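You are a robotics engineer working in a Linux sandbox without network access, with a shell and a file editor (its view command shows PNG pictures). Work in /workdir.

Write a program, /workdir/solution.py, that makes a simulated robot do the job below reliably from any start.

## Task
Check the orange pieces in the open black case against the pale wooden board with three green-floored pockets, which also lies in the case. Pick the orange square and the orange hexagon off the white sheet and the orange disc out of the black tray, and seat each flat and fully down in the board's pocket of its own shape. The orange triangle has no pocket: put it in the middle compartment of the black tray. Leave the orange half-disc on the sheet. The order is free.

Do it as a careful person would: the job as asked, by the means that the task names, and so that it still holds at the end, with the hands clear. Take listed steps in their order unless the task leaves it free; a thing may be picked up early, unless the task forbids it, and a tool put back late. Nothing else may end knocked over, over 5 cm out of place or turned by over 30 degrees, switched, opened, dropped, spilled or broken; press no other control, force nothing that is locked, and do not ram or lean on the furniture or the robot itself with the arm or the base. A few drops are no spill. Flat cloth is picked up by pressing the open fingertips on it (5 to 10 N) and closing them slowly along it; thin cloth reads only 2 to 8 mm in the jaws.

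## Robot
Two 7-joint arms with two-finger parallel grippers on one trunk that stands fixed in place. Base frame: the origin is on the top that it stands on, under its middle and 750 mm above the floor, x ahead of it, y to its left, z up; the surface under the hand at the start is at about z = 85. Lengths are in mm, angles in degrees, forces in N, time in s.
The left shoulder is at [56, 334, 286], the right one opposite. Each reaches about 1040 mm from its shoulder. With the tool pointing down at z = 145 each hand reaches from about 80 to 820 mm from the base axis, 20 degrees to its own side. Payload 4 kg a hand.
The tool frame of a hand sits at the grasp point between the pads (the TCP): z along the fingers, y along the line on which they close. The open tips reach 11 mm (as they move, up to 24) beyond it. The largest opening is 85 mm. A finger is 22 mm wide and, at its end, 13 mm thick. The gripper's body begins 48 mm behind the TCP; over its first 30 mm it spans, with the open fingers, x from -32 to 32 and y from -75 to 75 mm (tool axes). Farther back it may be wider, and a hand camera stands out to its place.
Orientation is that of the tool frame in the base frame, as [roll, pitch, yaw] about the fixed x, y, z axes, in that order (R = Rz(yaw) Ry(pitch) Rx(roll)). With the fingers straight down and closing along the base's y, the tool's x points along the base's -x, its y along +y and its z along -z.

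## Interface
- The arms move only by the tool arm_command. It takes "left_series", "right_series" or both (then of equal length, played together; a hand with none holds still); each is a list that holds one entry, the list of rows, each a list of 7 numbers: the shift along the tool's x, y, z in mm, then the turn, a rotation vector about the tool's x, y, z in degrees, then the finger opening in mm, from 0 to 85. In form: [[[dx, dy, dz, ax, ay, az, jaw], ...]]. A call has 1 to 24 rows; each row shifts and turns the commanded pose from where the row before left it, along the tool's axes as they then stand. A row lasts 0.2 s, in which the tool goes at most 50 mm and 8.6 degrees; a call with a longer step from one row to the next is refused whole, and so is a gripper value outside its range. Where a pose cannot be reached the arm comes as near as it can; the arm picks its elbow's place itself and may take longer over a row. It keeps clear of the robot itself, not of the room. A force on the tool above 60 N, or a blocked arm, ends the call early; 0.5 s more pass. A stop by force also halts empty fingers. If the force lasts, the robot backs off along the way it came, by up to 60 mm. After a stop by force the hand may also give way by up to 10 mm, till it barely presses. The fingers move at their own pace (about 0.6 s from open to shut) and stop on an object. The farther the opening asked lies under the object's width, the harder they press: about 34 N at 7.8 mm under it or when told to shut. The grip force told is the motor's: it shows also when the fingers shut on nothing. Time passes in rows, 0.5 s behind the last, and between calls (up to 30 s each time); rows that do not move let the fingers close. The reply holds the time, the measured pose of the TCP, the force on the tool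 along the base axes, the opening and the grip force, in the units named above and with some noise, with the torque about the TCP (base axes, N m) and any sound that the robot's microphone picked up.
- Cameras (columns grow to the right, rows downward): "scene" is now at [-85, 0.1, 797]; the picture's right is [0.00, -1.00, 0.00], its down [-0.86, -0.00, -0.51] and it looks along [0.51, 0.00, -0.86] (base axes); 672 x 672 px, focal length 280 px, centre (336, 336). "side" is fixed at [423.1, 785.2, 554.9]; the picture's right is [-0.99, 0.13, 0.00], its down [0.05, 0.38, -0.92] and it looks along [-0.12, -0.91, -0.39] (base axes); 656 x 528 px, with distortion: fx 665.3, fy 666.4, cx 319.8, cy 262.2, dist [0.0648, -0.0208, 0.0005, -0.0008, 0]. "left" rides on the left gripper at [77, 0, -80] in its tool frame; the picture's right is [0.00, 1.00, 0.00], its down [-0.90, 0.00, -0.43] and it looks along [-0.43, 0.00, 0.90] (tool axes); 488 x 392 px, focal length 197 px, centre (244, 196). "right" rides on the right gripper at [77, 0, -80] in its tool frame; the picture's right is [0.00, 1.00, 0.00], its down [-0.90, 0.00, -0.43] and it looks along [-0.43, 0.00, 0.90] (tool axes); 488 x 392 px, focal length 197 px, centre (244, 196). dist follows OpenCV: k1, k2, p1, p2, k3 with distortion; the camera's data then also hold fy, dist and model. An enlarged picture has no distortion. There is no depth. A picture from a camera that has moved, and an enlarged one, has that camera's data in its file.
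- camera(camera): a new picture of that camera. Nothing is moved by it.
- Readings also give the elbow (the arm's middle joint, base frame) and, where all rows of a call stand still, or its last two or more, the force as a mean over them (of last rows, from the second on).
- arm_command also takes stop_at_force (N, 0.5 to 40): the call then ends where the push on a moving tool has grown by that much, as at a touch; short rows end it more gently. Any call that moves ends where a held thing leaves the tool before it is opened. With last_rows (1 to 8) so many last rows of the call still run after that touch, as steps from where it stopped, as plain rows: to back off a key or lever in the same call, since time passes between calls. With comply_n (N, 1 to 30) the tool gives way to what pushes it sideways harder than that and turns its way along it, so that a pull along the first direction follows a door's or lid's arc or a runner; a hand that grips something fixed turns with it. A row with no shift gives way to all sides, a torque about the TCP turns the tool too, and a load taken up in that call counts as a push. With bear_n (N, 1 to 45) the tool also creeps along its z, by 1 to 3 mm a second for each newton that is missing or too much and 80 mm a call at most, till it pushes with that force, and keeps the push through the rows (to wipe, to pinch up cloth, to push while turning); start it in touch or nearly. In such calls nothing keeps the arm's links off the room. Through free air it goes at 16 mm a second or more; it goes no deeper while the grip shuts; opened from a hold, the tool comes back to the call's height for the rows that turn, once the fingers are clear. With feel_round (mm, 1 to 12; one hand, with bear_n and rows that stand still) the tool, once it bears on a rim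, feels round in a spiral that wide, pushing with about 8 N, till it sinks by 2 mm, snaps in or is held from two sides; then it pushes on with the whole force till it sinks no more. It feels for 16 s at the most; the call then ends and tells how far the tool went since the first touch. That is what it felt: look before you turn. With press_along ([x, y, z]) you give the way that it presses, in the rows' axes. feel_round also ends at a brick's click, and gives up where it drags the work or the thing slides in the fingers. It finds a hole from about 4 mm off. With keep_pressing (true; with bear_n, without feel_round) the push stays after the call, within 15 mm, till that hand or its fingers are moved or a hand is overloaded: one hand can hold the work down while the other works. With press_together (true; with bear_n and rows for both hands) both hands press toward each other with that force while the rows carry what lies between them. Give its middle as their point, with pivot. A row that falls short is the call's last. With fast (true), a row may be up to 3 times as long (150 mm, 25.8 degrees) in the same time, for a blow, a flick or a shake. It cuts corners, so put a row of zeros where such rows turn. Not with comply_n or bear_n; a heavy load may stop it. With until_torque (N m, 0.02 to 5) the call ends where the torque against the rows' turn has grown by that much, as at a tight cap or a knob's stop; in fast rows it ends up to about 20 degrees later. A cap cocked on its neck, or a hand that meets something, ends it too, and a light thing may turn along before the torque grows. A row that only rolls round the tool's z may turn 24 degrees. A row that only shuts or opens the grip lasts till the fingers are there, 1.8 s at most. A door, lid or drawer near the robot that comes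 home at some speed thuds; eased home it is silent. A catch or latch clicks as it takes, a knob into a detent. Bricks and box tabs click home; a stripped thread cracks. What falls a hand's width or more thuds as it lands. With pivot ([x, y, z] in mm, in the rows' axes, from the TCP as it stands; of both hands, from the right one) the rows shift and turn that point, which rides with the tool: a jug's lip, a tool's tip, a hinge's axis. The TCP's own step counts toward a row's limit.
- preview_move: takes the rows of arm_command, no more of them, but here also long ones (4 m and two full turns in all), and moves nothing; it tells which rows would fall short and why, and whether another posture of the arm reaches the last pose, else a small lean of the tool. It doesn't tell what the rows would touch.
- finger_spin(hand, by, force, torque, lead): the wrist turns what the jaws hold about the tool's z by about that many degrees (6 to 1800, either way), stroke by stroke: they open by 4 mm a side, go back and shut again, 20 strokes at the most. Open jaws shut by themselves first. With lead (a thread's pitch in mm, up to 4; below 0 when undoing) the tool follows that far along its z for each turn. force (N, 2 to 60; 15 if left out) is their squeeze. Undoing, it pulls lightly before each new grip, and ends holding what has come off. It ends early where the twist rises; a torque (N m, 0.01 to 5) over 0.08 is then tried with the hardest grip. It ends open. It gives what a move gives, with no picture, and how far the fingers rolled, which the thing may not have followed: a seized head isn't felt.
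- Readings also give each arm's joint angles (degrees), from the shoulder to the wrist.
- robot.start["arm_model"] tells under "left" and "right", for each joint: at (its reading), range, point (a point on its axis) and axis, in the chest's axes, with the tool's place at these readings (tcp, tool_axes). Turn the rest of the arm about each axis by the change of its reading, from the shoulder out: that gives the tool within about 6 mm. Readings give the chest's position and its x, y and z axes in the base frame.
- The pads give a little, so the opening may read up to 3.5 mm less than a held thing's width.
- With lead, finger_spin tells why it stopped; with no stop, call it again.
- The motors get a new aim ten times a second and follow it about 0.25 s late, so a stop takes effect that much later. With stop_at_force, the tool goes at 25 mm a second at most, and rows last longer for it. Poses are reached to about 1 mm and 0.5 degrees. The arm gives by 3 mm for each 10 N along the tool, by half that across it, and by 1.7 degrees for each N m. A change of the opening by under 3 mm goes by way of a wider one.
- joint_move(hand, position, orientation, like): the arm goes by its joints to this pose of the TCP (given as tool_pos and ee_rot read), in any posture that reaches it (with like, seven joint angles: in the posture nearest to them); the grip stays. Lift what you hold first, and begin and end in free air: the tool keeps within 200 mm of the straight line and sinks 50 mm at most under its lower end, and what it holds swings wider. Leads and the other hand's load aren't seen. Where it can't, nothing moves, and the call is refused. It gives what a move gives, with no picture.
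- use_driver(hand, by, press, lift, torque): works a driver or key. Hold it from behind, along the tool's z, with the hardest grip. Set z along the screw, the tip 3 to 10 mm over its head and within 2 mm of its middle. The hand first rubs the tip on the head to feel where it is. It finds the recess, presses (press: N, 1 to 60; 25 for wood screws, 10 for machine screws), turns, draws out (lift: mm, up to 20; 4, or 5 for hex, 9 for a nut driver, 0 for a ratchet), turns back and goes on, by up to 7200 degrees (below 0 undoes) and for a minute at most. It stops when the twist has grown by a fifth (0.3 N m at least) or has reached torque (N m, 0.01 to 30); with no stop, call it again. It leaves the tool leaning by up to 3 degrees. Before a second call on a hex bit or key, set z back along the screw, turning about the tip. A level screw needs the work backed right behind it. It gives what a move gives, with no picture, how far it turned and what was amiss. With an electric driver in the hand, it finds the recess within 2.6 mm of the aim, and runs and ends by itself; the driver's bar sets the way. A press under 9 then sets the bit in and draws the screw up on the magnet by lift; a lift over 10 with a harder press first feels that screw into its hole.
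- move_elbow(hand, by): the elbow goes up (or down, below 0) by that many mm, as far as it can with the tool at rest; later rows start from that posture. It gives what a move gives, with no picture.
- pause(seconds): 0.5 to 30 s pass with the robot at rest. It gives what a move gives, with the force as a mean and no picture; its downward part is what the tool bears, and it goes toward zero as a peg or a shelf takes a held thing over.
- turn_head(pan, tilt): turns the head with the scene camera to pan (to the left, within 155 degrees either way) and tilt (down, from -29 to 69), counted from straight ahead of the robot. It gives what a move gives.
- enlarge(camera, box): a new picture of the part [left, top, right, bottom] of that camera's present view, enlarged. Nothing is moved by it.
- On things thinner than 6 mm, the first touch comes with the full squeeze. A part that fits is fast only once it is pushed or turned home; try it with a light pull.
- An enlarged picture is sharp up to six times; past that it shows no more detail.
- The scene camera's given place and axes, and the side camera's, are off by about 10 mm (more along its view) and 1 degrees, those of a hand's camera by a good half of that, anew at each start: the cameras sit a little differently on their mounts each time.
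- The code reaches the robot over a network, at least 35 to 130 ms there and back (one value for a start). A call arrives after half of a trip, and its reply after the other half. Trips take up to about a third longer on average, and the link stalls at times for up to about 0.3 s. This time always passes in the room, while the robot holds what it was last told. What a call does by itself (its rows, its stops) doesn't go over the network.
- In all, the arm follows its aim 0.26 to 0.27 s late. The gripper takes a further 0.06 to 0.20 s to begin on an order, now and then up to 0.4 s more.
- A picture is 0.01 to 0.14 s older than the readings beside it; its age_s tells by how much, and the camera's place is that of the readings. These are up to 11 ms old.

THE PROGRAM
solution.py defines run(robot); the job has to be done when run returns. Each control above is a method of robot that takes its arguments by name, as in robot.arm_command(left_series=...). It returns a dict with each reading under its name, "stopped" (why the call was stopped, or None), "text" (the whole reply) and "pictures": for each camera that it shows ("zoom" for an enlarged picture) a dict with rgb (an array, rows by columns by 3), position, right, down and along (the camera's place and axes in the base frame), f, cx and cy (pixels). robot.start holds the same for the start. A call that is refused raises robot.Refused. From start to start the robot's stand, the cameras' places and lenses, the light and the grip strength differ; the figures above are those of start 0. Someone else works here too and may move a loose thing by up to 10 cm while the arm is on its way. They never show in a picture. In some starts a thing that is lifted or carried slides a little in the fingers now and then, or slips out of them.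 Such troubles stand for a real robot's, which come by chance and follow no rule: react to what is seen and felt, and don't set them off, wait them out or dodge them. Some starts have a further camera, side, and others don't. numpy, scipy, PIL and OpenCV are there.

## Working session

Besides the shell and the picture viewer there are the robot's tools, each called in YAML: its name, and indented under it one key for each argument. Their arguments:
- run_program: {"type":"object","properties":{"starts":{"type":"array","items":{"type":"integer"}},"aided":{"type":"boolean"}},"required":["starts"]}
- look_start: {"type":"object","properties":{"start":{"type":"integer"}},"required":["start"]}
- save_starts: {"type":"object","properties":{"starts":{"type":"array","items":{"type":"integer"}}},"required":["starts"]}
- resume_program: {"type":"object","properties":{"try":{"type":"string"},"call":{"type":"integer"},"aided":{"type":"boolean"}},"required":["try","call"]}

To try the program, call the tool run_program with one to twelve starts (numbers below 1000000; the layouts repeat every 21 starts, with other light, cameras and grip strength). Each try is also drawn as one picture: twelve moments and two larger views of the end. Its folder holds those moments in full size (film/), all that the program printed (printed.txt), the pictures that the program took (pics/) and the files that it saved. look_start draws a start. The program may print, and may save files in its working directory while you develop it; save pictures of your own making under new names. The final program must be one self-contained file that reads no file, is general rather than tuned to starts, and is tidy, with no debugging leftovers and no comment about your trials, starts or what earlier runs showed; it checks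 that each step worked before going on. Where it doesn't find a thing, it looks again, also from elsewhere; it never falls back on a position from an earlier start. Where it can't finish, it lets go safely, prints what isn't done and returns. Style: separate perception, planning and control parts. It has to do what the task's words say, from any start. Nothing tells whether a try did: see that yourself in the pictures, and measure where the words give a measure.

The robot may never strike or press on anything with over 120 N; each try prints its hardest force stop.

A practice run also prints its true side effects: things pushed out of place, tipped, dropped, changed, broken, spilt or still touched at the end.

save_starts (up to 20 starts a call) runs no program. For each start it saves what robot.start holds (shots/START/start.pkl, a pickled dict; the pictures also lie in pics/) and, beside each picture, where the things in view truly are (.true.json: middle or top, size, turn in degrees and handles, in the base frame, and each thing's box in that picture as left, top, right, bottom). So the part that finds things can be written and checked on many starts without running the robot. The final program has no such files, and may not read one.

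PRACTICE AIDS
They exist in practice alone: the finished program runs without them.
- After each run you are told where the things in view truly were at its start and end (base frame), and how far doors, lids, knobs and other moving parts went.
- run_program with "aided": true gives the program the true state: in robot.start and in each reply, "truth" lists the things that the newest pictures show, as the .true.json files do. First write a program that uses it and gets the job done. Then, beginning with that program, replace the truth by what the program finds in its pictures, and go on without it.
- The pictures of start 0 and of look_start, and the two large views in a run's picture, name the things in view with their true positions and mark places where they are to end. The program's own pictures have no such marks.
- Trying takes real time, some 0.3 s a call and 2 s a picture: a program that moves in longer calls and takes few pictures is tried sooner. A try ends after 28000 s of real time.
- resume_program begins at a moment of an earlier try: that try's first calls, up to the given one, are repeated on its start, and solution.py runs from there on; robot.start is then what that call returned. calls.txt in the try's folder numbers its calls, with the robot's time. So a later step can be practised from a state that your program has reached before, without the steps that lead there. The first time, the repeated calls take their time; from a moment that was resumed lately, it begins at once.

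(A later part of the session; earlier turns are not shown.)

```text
truly, parts that move: light dimmer turns from 0 (shut) to 50 (open) degrees: 0 at the start, 0 to 0 on the way, 0 at the end; focus ring turns from -60 (shut) to 60 (open) degrees: 0 at the start, 0 to 0 on the way, 0 at the end; black thumb screw turns from 0 (shut) to 180 (open) degrees: -0 at the start, -0 to -0 on the way, -0 at the end; ribbon cable turns from -70 (shut) to 70 (open) degrees: 0 at the start, 0 to 0 on the way, 0 at the end; ribbon cable turns from -70 (shut) to 70 (open) degrees: 0 at the start, 0 to 0 on the way, 0 at the end; ribbon cable turns from -70 (shut) to 70 (open) degrees: -0 at the start, -0 to -0 on the way, -0 at the end; carrying handle turns from 0 (shut) to 90 (open) degrees: -0 at the start, -0 to -0 on the way, -0 at the end; left latch lever turns from 0 (shut) to 110 (open) degrees: -0 at the start, -0 to -0 on the way, -0 at the end
Looking again: the left arm was stopped: stopped in row 18 (left hand): the held thing left the tool; the commanded pose is now the measured one.
Looking again: the left arm was stopped: stopped in row 8 (left hand): the held thing left the tool; the commanded pose is now the measured one.
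Done: all four pieces are in place, and the half-disc is on the sheet.
cpu 62 time 459.0 calls 260 pics 66

start 54: the program ran to its end; ended at 248 s after 159 calls; force stops 0; side effects: none; picture: runs/018_start54/film.png
truly, at the start (base frame, mm): triangle piece middle [510.0, 55.0, 91.0], turned -90.0 degrees; sorting tray middle compartment top [618.0, 2.0, 88.0], turned -90.0 degrees; square piece middle [431.0, 25.0, 91.0], turned -123.0 degrees; shape board square pocket top [279.0, 90.0, 91.0], turned -90.0 degrees; disc piece middle [621.0, 69.0, 92.0], turned -90.0 degrees; shape board disc pocket top [279.0, 20.0, 91.0], turned -90.0 degrees; hexagon piece middle [399.0, -60.0, 91.0], turned -90.0 degrees; shape board hexagon pocket top [279.0, -50.0, 91.0], turned -90.0 degrees; light dimmer middle [472.0, -173.0, 377.0], turned to 0.0 degrees (shut 0.0, open 50.0); focus ring middle [450.0, 0.0, 526.0], turned to 0.0 degrees (shut -60.0, open 60.0); ribbon cable middle [471.0, 336.0, 119.0], turned to 0.0 degrees (shut -70.0, open 70.0); ribbon cable middle [478.0, 280.0, 92.0], turned to 0.0 degrees (shut -70.0, open 70.0); ribbon cable middle [486.0, 326.0, 107.0], turned to -0.0 degrees (shut -70.0, open 70.0); black supply lead middle [440.0, 326.0, 111.0]; red supply lead middle [435.0, 327.0, 109.0]; barrel plug middle [424.0, 272.0, 91.0], turned -93.0 degrees
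truly, at the end (base frame, mm): triangle piece middle [616.0, -2.0, 92.0], turned -88.0 degrees; sorting tray middle compartment top [618.0, 2.0, 88.0], turned -90.0 degrees; square piece middle [278.0, 90.0, 94.0], turned 180.0 degrees; shape board square pocket top [279.0, 90.0, 91.0], turned -90.0 degrees; disc piece middle [280.0, 19.0, 94.0], turned -32.0 degrees; shape board disc pocket top [279.0, 20.0, 91.0], turned -90.0 degrees; hexagon piece middle [279.0, -51.0, 94.0], turned -90.0 degrees; shape board hexagon pocket top [279.0, -50.0, 91.0], turned -90.0 degrees; barrel plug middle [424.0, 272.0, 91.0], turned -93.0 degrees; ribbon cable middle [478.0, 280.0, 92.0], turned to 0.0 degrees (shut -70.0, open 70.0); black supply lead middle [440.0, 326.0, 111.0]; red supply lead middle [435.0, 327.0, 109.0]; ribbon cable middle [471.0, 336.0, 119.0], turned to 0.0 degrees (shut -70.0, open 70.0); ribbon cable middle [486.0, 326.0, 107.0], turned to -0.0 degrees (shut -70.0, open 70.0); ribbon cable middle [500.0, 371.0, 121.0], turned to 0.0 degrees (shut -70.0, open 70.0); white sheet middle [450.0, 0.0, 87.0], turned -90.0 degrees
truly, parts that move: light dimmer turns from 0 (shut) to 50 (open) degrees: 0 at the start, 0 to 0 on the way, 0 at the end; focus ring turns from -60 (shut) to 60 (open) degrees: 0 at the start, 0 to 0 on the way, 0 at the end; ribbon cable turns from -70 (shut) to 70 (open) degrees: 0 at the start, 0 to 0 on the way, 0 at the end; ribbon cable turns from -70 (shut) to 70 (open) degrees: 0 at the start, 0 to 0 on the way, 0 at the end; ribbon cable turns from -70 (shut) to 70 (open) degrees: -0 at the start, -0 to -0 on the way, -0 at the end; ribbon cable turns from -70 (shut) to 70 (open) degrees: 0 at the start, 0 to 0 on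 the way, 0 at the end; carrying handle turns from 0 (shut) to 90 (open) degrees: -0 at the start, -0 to -0 on the way, -0 at the end; right latch lever turns from 0 (shut) to 110 (open) degrees: -0 at the start, -0 to -0 on the way, -0 at the end
Done: all four pieces are in place, and the half-disc is on the sheet.
cpu 34 time 248.0 calls 159 pics 44

start 55: the program ran to its end; ended at 283 s after 159 calls; force stops 0; side effects: none; picture: runs/018_start55/film.png
truly, at the start (base frame, mm): triangle piece middle [460.0, 105.0, 91.0], turned -90.0 degrees; sorting tray middle compartment top [568.0, 52.0, 88.0], turned -90.0 degrees; square piece middle [381.0, 75.0, 91.0], turned -123.0 degrees; shape board square pocket top [229.0, 140.0, 91.0], turned -90.0 degrees; disc piece middle [571.0, 119.0, 92.0], turned -90.0 degrees; shape board disc pocket top [229.0, 70.0, 91.0], turned -90.0 degrees; hexagon piece middle [349.0, -10.0, 91.0], turned -90.0 degrees; shape board hexagon pocket top [229.0, 0.0, 91.0], turned -90.0 degrees; light dimmer middle [422.0, -123.0, 377.0], turned to 0.0 degrees (shut 0.0, open 50.0); black thumb screw middle [378.0, -99.0, 104.0], turned to -0.0 degrees (shut 0.0, open 180.0); ribbon cable middle [421.0, 386.0, 119.0], turned to 0.0 degrees (shut -70.0, open 70.0); ribbon cable middle [428.0, 330.0, 92.0], turned to 0.0 degrees (shut -70.0, open 70.0); ribbon cable middle [436.0, 376.0, 107.0], turned to -0.0 degrees (shut -70.0, open 70.0); case monitor middle [708.0, 126.0, 318.0], turned to -0.0 degrees (shut 0.0, open 24.0); black supply lead middle [390.0, 376.0, 111.0]; ribbon cable middle [450.0, 421.0, 121.0], turned to 0.0 degrees (shut -70.0, open 70.0)
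truly, at the end (base frame, mm): triangle piece middle [566.0, 48.0, 92.0], turned -89.0 degrees; sorting tray middle compartment top [568.0, 52.0, 88.0], turned -90.0 degrees; square piece middle [229.0, 141.0, 94.0], turned 180.0 degrees; shape board square pocket top [229.0, 140.0, 91.0], turned -90.0 degrees; disc piece middle [229.0, 70.0, 94.0], turned -33.0 degrees; shape board disc pocket top [229.0, 70.0, 91.0], turned -90.0 degrees; hexagon piece middle [231.0, 0.0, 94.0], turned -90.0 degrees; shape board hexagon pocket top [229.0, 0.0, 91.0], turned -90.0 degrees; barrel plug middle [374.0, 322.0, 91.0], turned -93.0 degrees; ribbon cable middle [428.0, 330.0, 92.0], turned to 0.0 degrees (shut -70.0, open 70.0); black supply lead middle [390.0, 376.0, 111.0]; red supply lead middle [385.0, 377.0, 109.0]; ribbon cable middle [421.0, 386.0, 119.0], turned to 0.0 degrees (shut -70.0, open 70.0); ribbon cable middle [436.0, 376.0, 107.0], turned to -0.0 degrees (shut -70.0, open 70.0); light dimmer middle [422.0, -123.0, 377.0], turned to 0.0 degrees (shut 0.0, open 50.0); ribbon cable middle [450.0, 421.0, 121.0], turned to 0.0 degrees (shut -70.0, open 70.0)
truly, parts that move: light dimmer turns from 0 (shut) to 50 (open) degrees: 0 at the start, 0 to 0 on the way, 0 at the end; black thumb screw turns from 0 (shut) to 180 (open) degrees: -0 at the start, -0 to -0 on the way, -0 at the end; ribbon cable turns from -70 (shut) to 70 (open) degrees: 0 at the start, 0 to 0 on the way, 0 at the end; ribbon cable turns from -70 (shut) to 70 (open) degrees: 0 at the start, 0 to 0 on the way, 0 at the end; ribbon cable turns from -70 (shut) to 70 (open) degrees: -0 at the start, -0 to -0 on the way, -0 at the end; case monitor turns from 0 (shut) to 24 (open)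 degrees: -0 at the start, -0 to -0 on the way, -0 at the end; ribbon cable turns from -70 (shut) to 70 (open) degrees: 0 at the start, 0 to 0 on the way, 0 at the end; carrying handle turns from 0 (shut) to 90 (open) degrees: -0 at the start, -0 to -0 on the way, -0 at the end
Looking again: the hexagon is not in the hand.
Done: all four pieces are in place, and the half-disc is on the sheet.
cpu 36 time 282.6 calls 159 pics 41
```

```bash
cd /workdir && awk '/Looking again: the left/{f=1} f' runs/018_start44/notes.txt | grep -v "True$\|sheet\|board \[\|half-disc\|tray \[" | cut -c1-110 | head -34; echo; awk '/row 8/{f=1} f' runs/018_start53/notes.txt | grep -v "True$\|sheet\|board \[\|half-disc" | cut -c1-110 | head -24; grep -B4 "row 8" runs/018_start53/notes.txt | head -4 | cut -c1-100
```

```text
Looking again: the left arm was stopped: stopped in row 11 (left hand): the held thing left the tool; the comm
160/41    disc [536.7 133.4  89.9] -4.97 0.0 False
160/41  GRASP disc 270.54 0 2 7 160.4
163/42     look disc [537.  133.6  89.9] -14.07 0.0 0.67
163/42     floor 84.94 88.05 [-0.8  0.1 -2. ]
Looking again: the fingers did not get hold of the disc.
184/46    square [228.2  90.5  96.5] -0.05 3.34 False
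184/46    disc [536.  133.4  89.9] -2.43 0.0 False
192/49  inspected [228.2  90.5  96.5] 3 ['square']
192/49  GRASP disc 270.54 0 2 7 161.7
197/50     look disc [536.1 133.8  89.9] -5.36 0.01 0.65
197/50     floor 84.94 87.88 [-0.4 -0.1 -1.8]
Looking again: the fingers did not get hold of the disc.
216/54    square [228.3  90.8  95.9] -0.16 3.55 False
216/54    disc [535.9 133.4  89.9] 4.03 0.0 False
224/57  inspected [228.3  90.8  95.9] 3 ['square']
224/57  GRASP disc 270.21 0 -2 7 154.18
229/58     look disc [536.4 133.6  89.9] -7.1 0.01 0.67
229/58     floor 84.94 88.05 [-0.1 -0.2 -2. ]
Looking again: the fingers did not get hold of the disc.
249/62    disc [537.  133.5  89.9] -2.3 0.0 False
249/62  GRASP disc 270.54 0 2 7 168.45
252/63     look disc [537.  133.4  89.9] -9.19 0.0 0.65
252/63     floor 84.94 87.9 [ 0.  -0.2 -1.9]
Looking again: the fingers did not get hold of the disc.
273/67    disc [536.  133.   89.9] -9.25 0.0 False
281/70  inspected [228.5  91.   95.7] 3 ['square']
281/70  GRASP disc 270.21 0 -2 7 127.04
286/71     look disc [536.1 133.4  89.9] -11.39 0.0 0.65
286/71     floor 84.94 87.9 [ 0.4  1.2 -1.8]
Looking again: the fingers did not get hold of the disc.
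305/75    disc [535.9 133.2  89.9] 8.89 0.0 False
Looking again: there is no room to take the disc.
317/79    disc [535.8 133.2  89.9] 2.1 0.0 False

Looking again: the left arm was stopped: stopped in row 8 (left hand): the held thing left the tool; the comma
167/41  tray [571.6   0.7 116.7] -0.2
167/41    disc [575.4  68.1  92.7] -0.1 0.0 False
167/41    square [290.9  64.7  97.4] 15.92 4.5 False
167/41    triangle [454.3  27.1  92.7] 71.65 0.0 False
175/44  inspected [290.9  64.7  97.4] 3 ['square']
175/44    square [291.8  64.8  96.4] 16.97 8.13 False
175/44  GRASP triangle 221.65 -10 0 10 0.0
179/45     look triangle [454.   27.2  92.6] 71.57 0.01 1.0
179/45     floor 87.75 88.15 [0.3 0.7 0.8]
179/45     gap 31.9 31.65 [-0.8, -0.4, 0.2] [ 0.5  0.7 -0.2]
185/46     look triangle [453.7  26.8 104.3] 71.62 0.98 1.0
188/47     look triangle [571.6  -0.4  96.8] 89.64 0.67 1.0
191/48     look triangle [571.9   0.5  93.6] 89.54 0.86 1.0
191/48     down True [-0.4  0.1 -0.6] -14.39
194/49     look triangle [571.7   3.   92.8] 92.28 0.01 1.0
194/49  GRASP disc 269.8 0 2 7 21.0
198/50     look disc [575.2  68.6  92.7] -2.62 0.04 0.85
198/50     floor 87.75 89.1 [ 1.3  0.5 -0.3]
198/50     gap 40.9 41.08 [-0.2, 0.1, -0.3] [0.9 0.6 0.4]
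204/51     look disc [573.4  68.5 127.2] -2.63 0.15 1.0
208/52     look disc [227.8  20.9 107.7] 55.89 0.42 0.97
214/54     look disc [228.6  20.1  98.1] 52.11 0.25 1.0
214/54     down True [0.6 0.3 1.3] -1.8
143/36     look triangle [466.4  57.   92.7] 89.53 0.01 1.0
143/36     floor 87.75 87.95 [0.5 0.5 1. ]
143/36     gap 32.2 31.65 [0.9, -0.5, -0.5] [ 0.4  0.8 -0.1]
150/37     look triangle [465.7  57.9 104.5] 89.41 0.32 1.0
```

```bash
cd /workdir && ls && wc -l src/*.py && cat src/a_geometry.py
```

```text
dev
final.py
geo.py
m1.png
m2.png
m3.png
pics
runs
shots
solution.py
src
start0
tab.py
  278 src/a_geometry.py
  446 src/b_perception.py
  623 src/c_planning.py
  131 src/d_control.py
  427 src/e_job.py
 1905 total
"""Sort the orange pieces of a vision-trainer case with the left arm.

The square, the hexagon and the disc go into the pockets of the wooden board, the triangle goes
into the middle compartment of the tray, and the half-disc stays on the sheet.

The parts of the program: geometry, the equipment's dimensions, perception, planning, control,
and the job that ties them together. Lengths are in mm, angles in degrees, forces in N.
"""
import functools
import heapq
import itertools
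from dataclasses import dataclass, field, replace

import cv2
import numpy as np
from scipy.spatial.transform import Rotation

# ==================================================================================================
# Geometry
# ==================================================================================================

UP = np.array([0.0, 0.0, 1.0])


def rotation(vector):
    """The matrix of a rotation vector."""
    return cv2.Rodrigues(np.radians(np.array(vector, float)))[0]


def rotation_vector(matrix):
    return Rotation.from_matrix(matrix).as_rotvec(degrees=True)


def direction(angle):
    """The level unit vector at this angle from the x axis."""
    return np.array([np.cos(np.radians(angle)), np.sin(np.radians(angle)), 0.0])


def wrap(angle, period=360.0):
    return (angle + period / 2) % period - period / 2


def level_distance(a, b):
    return float(np.hypot(a[0] - b[0], a[1] - b[1]))


class Pose:
    """A frame: its origin and its axes (as columns) in the parent frame."""

    def __init__(self, at, axes=np.eye(3)):
        self.at = np.array(at, float)
        self.axes = np.array(axes, float)

    @classmethod
    def level(cls, at, yaw=0.0):
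        return cls(at, rotation(UP * yaw))

    @property
    def yaw(self):
        return float(np.degrees(np.arctan2(self.axes[1, 0], self.axes[0, 0])))

    @property
    def tilt(self):
        return float(np.degrees(np.arccos(np.clip(abs(self.axes[2, 2]), 0, 1))))

    def place(self, points):
        return np.asarray(points, float) @ self.axes.T + self.at

    def local(self, points):
        return (np.asarray(points, float) - self.at) @ self.axes

    def inverse(self):
        return Pose(-self.at @ self.axes, self.axes.T)

    def nudged(self, change):
        """Shifted by change[:3] and turned about its origin by change[3:6], in the parent's axes."""
        return Pose(self.at + change[:3], rotation(change[3:6]) @ self.axes)

    def __matmul__(self, other):
        return Pose(self.place(other.at), self.axes @ other.axes)


class Outline:
    """A convex polygon, given by its corners in anticlockwise order."""

    def __init__(self, corners):
        self.corners = np.array(corners, float)
        self.sides = np.roll(self.corners, -1, axis=0) - self.corners
        self.lengths = np.linalg.norm(self.sides, axis=1)
        self.normals = self.sides[:, ::-1] * [1, -1] / self.lengths[:, None]
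        self.offsets = (self.normals * self.corners).sum(axis=1)
        self.radius = float(np.linalg.norm(self.corners, axis=1).max())

    @classmethod
    def regular(cls, count, apothem):
        """A regular polygon with one side facing along x."""
        angles = (np.arange(count) + 0.5) * 2 * np.pi / count
        return cls(np.c_[np.cos(angles), np.sin(angles)] * apothem / np.cos(np.pi / count))

    @classmethod
    def box(cls, x0, x1, y0, y1):
        return cls([(x0, y0), (x1, y0), (x1, y1), (x0, y1)])

    @classmethod
    def rectangle(cls, length, width):
        return cls.box(-length / 2, length / 2, -width / 2, width / 2)

    @classmethod
    def half_round(cls, radius):
        angles = np.linspace(-np.pi / 2, np.pi / 2, 25)
        return cls(np.c_[np.cos(angles) - 0.5, np.sin(angles)] * radius)

    def shifted(self, x, y):
        return Outline(self.corners + [x, y])

    def frame(self, margin):
        """The corners (z = 0) of a box round the outline."""
        low, high = self.corners.min(axis=0) - margin, self.corners.max(axis=0) + margin
        return np.array([(x, y, 0) for x in (low[0], high[0]) for y in (low[1], high[1])])

    def distance(self, points):
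        """Signed distance of points from the outline, negative inside."""
        return (points[..., :2] @ self.normals.T - self.offsets).max(axis=-1)

    def ring(self, z=0.0):
        """The corners as points at this height."""
        return np.c_[self.corners, np.full(len(self.corners), z)]

    def rim(self, spacing):
        """Points along the outline (z = 0) with their outward normals, clear of sharp corners."""
        points, normals = [], []
        for corner, side, length, normal in zip(self.corners, self.sides, self.lengths, self.normals):
            count = max(1, round((length - 6) / spacing))
            margin = 3 / length if count > 1 else 0.5
            for share in np.linspace(margin, 1 - margin, count):
                points.append([*(corner + share * side), 0])
                normals.append([*normal, 0])
        return np.array(points), np.array(normals)


@dataclass
class Prism:
    """A solid: an outline drawn out from z = low to z = high in its own frame."""
    pose: Pose
    outline: Outline
    low: float
    high: float

    @classmethod
    def rod(cls, start, end, radius):
        span = np.subtract(end, start)
        length = np.linalg.norm(span)
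        axes = Rotation.align_vectors([span / length], [UP])[0].as_matrix()
        return cls(Pose(start, axes), Outline.regular(12, radius), 0.0, length)

    def carried_by(self, frame):
        return replace(self, pose=frame @ self.pose)

    def distance(self, points):
        local = self.pose.local(points)
        across = self.outline.distance(local)
        along = np.maximum(self.low - local[..., 2], local[..., 2] - self.high)
        outside = np.hypot(np.maximum(across, 0), np.maximum(along, 0))
        return outside + np.minimum(np.maximum(across, along), 0)


# ==================================================================================================
# The equipment: shapes and sizes. Where each thing lies comes from the pictures.
# ==================================================================================================

@dataclass(frozen=True)
class Kind:
    """A kind of piece. It looks the same after a turn by `period` (0: after any turn)."""
    name: str
    outline: Outline = field(compare=False)
    period: float
    pocket: Outline = field(default=None, compare=False)
    pocket_y: float = 0.0


SQUARE = Kind("square", Outline.regular(4, 20.5), 90, Outline.regular(4, 22.45), 70)
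DISC = Kind("disc", Outline.regular(48, 20.5), 0, Outline.regular(48, 22.4), 0)
HEXAGON = Kind("hexagon", Outline.regular(6, 19.0), 60, Outline.regular(6, 20.8), -70)
TRIANGLE = Kind("triangle", Outline.regular(3, 10.55), 120)
HALF_DISC = Kind("half-disc", Outline.half_round(21.5), 360)
KINDS = (SQUARE, HEXAGON, DISC, TRIANGLE, HALF_DISC)
TO_MOVE = (SQUARE, HEXAGON, TRIANGLE, DISC)
THICKNESS = 5.0

# The frame of a piece, the board, the sheet or the tray lies in the middle of its top.
DECK_Z = 85.0
SHEET, SHEET_HEIGHT = Outline.rectangle(235, 230), 3.0
BOARD, BOARD_HEIGHT, POCKET_DEPTH = Outline.rectangle(80, 210), 9.7, 3.7
POCKETS = {kind: kind.pocket.shifted(0, kind.pocket_y) for kind in KINDS if kind.pocket}
TRAY, TRAY_HEIGHT, TRAY_DEPTH = Outline.rectangle(94, 224), 32.0, 29.0
COMPARTMENTS = [Outline.rectangle(88, 71.4).shifted(0, y) for y in (-73.8, 0, 73.8)]
TRAY_WALLS = ([Outline.rectangle(3, 224).shifted(x, 0) for x in (-45.5, 45.5)]
              + [Outline.rectangle(94, 2.6).shifted(0, y) for y in (-110.7, -36.9, 36.9, 110.7)])


def _upright(outline, low, high):
    return Prism(Pose((0, 0, 0)), outline, low, high)


def _column(x, y, radius, low, high):
    return _upright(Outline.regular(16, radius).shifted(x, y), low, high)


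# The fixed parts of the case, in the frame of the sheet.
CASE_INSIDE = Outline.box(-214, 221, -190, 360)
BEHIND_SHEET = Outline.box(115, 221, -190, 145)                       # where the tray has room
_CABLE = [(60, -25, 429), (60, -31, 404), (50, -47, 346), (44, -57, 322), (36, -80, 292),
          (28, -112, 263), (5, -140, 230)]
TALL_PARTS = [
    _column(0, 0, 46, 393, 410),                                      # ring light
    _column(0, 0, 16, 385, 393),                                      # lens
    _upright(Outline.box(-30, 60, -28, 28), 410, 500),                # camera
    _upright(Outline.box(-15, 15, -150, 0), 394, 480),                # its brackets
    _column(0, -150, 25, -3, 480),                                    # post, with foot and clamp
    _column(22, -173, 25, 250, 330),                                  # dimmer
    *(Prism.rod(a, b, 4) for a, b in zip(_CABLE, _CABLE[1:])),        # the camera's cable
    Prism(Pose((230, 0, 19), rotation((0, 14, 0))), Outline.box(8, 80, -195, 365), -20, 450),  # lid
    *(Prism(Pose((230, 0, 19), rotation((0, 14, 0))), Outline.box(0, 80, *span), low, 450)
      for span, low in (((-195, -170), -20), ((340, 365), -20), ((-195, 365), 425))),  # its rim
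]
LOW_PARTS = [
    _upright(Outline.box(-235, -214, -205, 375), -90, 20),            # walls
    _upright(Outline.box(221, 250, -205, 375), -90, 31),
    _upright(Outline.box(-235, 250, -205, -188), -90, 20),
    _upright(Outline.box(-235, 250, 358, 375), -90, 20),
    _upright(Outline.box(90, 192, 143, 295), -3, 36),                 # controller and its plug
    _upright(Outline.box(-50, 60, 250, 400), -3, 45),                 # leads
    _column(-161, -146, 20, -3, 30),                                  # stop button
    _upright(Outline.box(10, 221, -190, -128), -3, 45),               # cables of the post
]

PAD_HALF_WIDTH, FINGER_THICKNESS = 11.0, 13.5


def tip_reach(gap):
    """How far the fingertips reach beyond the TCP."""
    return float(np.interp(gap, [0, 32.5, 41.2, 48.4, 55, 70.5, 85.5],
                           [23.9, 23.3, 22.3, 21.2, 19.85, 16.25, 10.7]))


def tip_depth(gap, lean):
    """How far the lowest corner of the fingertips lies below the TCP."""
    lean = np.radians(lean)
    return tip_reach(gap) * np.cos(lean) + PAD_HALF_WIDTH * abs(np.sin(lean))


def _finger_section(gap, back, across):
    """Points on both fingers, this far behind their ends. `across` holds x and the way out from the pad."""
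    return np.array([(x, side * (gap / 2 + out * FINGER_THICKNESS), tip_reach(gap) - back)
                     for side in (-1, 1) for x, out in across])


@functools.lru_cache(maxsize=256)
def tip_points(gap):
    """Points round the fingers' ends, in the tool's frame, so close that no wall fits between them."""
    edge = [(x, out) for x in np.linspace(-PAD_HALF_WIDTH, PAD_HALF_WIDTH, 10) for out in (0, 1)]
    ends = [(x, out) for x in (-PAD_HALF_WIDTH, PAD_HALF_WIDTH) for out in np.arange(1, 6) / 6]
    return _finger_section(gap, 0, edge + ends)


@functools.lru_cache(maxsize=256)
def finger_points(gap):
    """Points all over the fingers, in the tool's frame."""
    sections = [(9, (0, 1)), (19, (0, 1)), (29, (0, 1.2)), (40, (0, 1, 2)), (52, (1, 2.4)), (75, (2.4,))]
    xs = np.linspace(-PAD_HALF_WIDTH, PAD_HALF_WIDTH, 5)
    return np.vstack([tip_points(gap)] + [_finger_section(gap, back, list(itertools.product(xs, outs)))
                                          for back, outs in sections])


# The hand above the fingers, with its cameras, as balls (x, y, z, radius) in the tool's frame.
HAND_BALLS = np.array([*((0, 0, z, 46) for z in range(-95, -290, -35)), (0, -35, -75, 30),
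                       (0, 35, -75, 30), (85, 0, -88, 24), (-50, 0, -100, 26), (62, -20, -165, 32),
                       (62, 20, -165, 32)], float)
```

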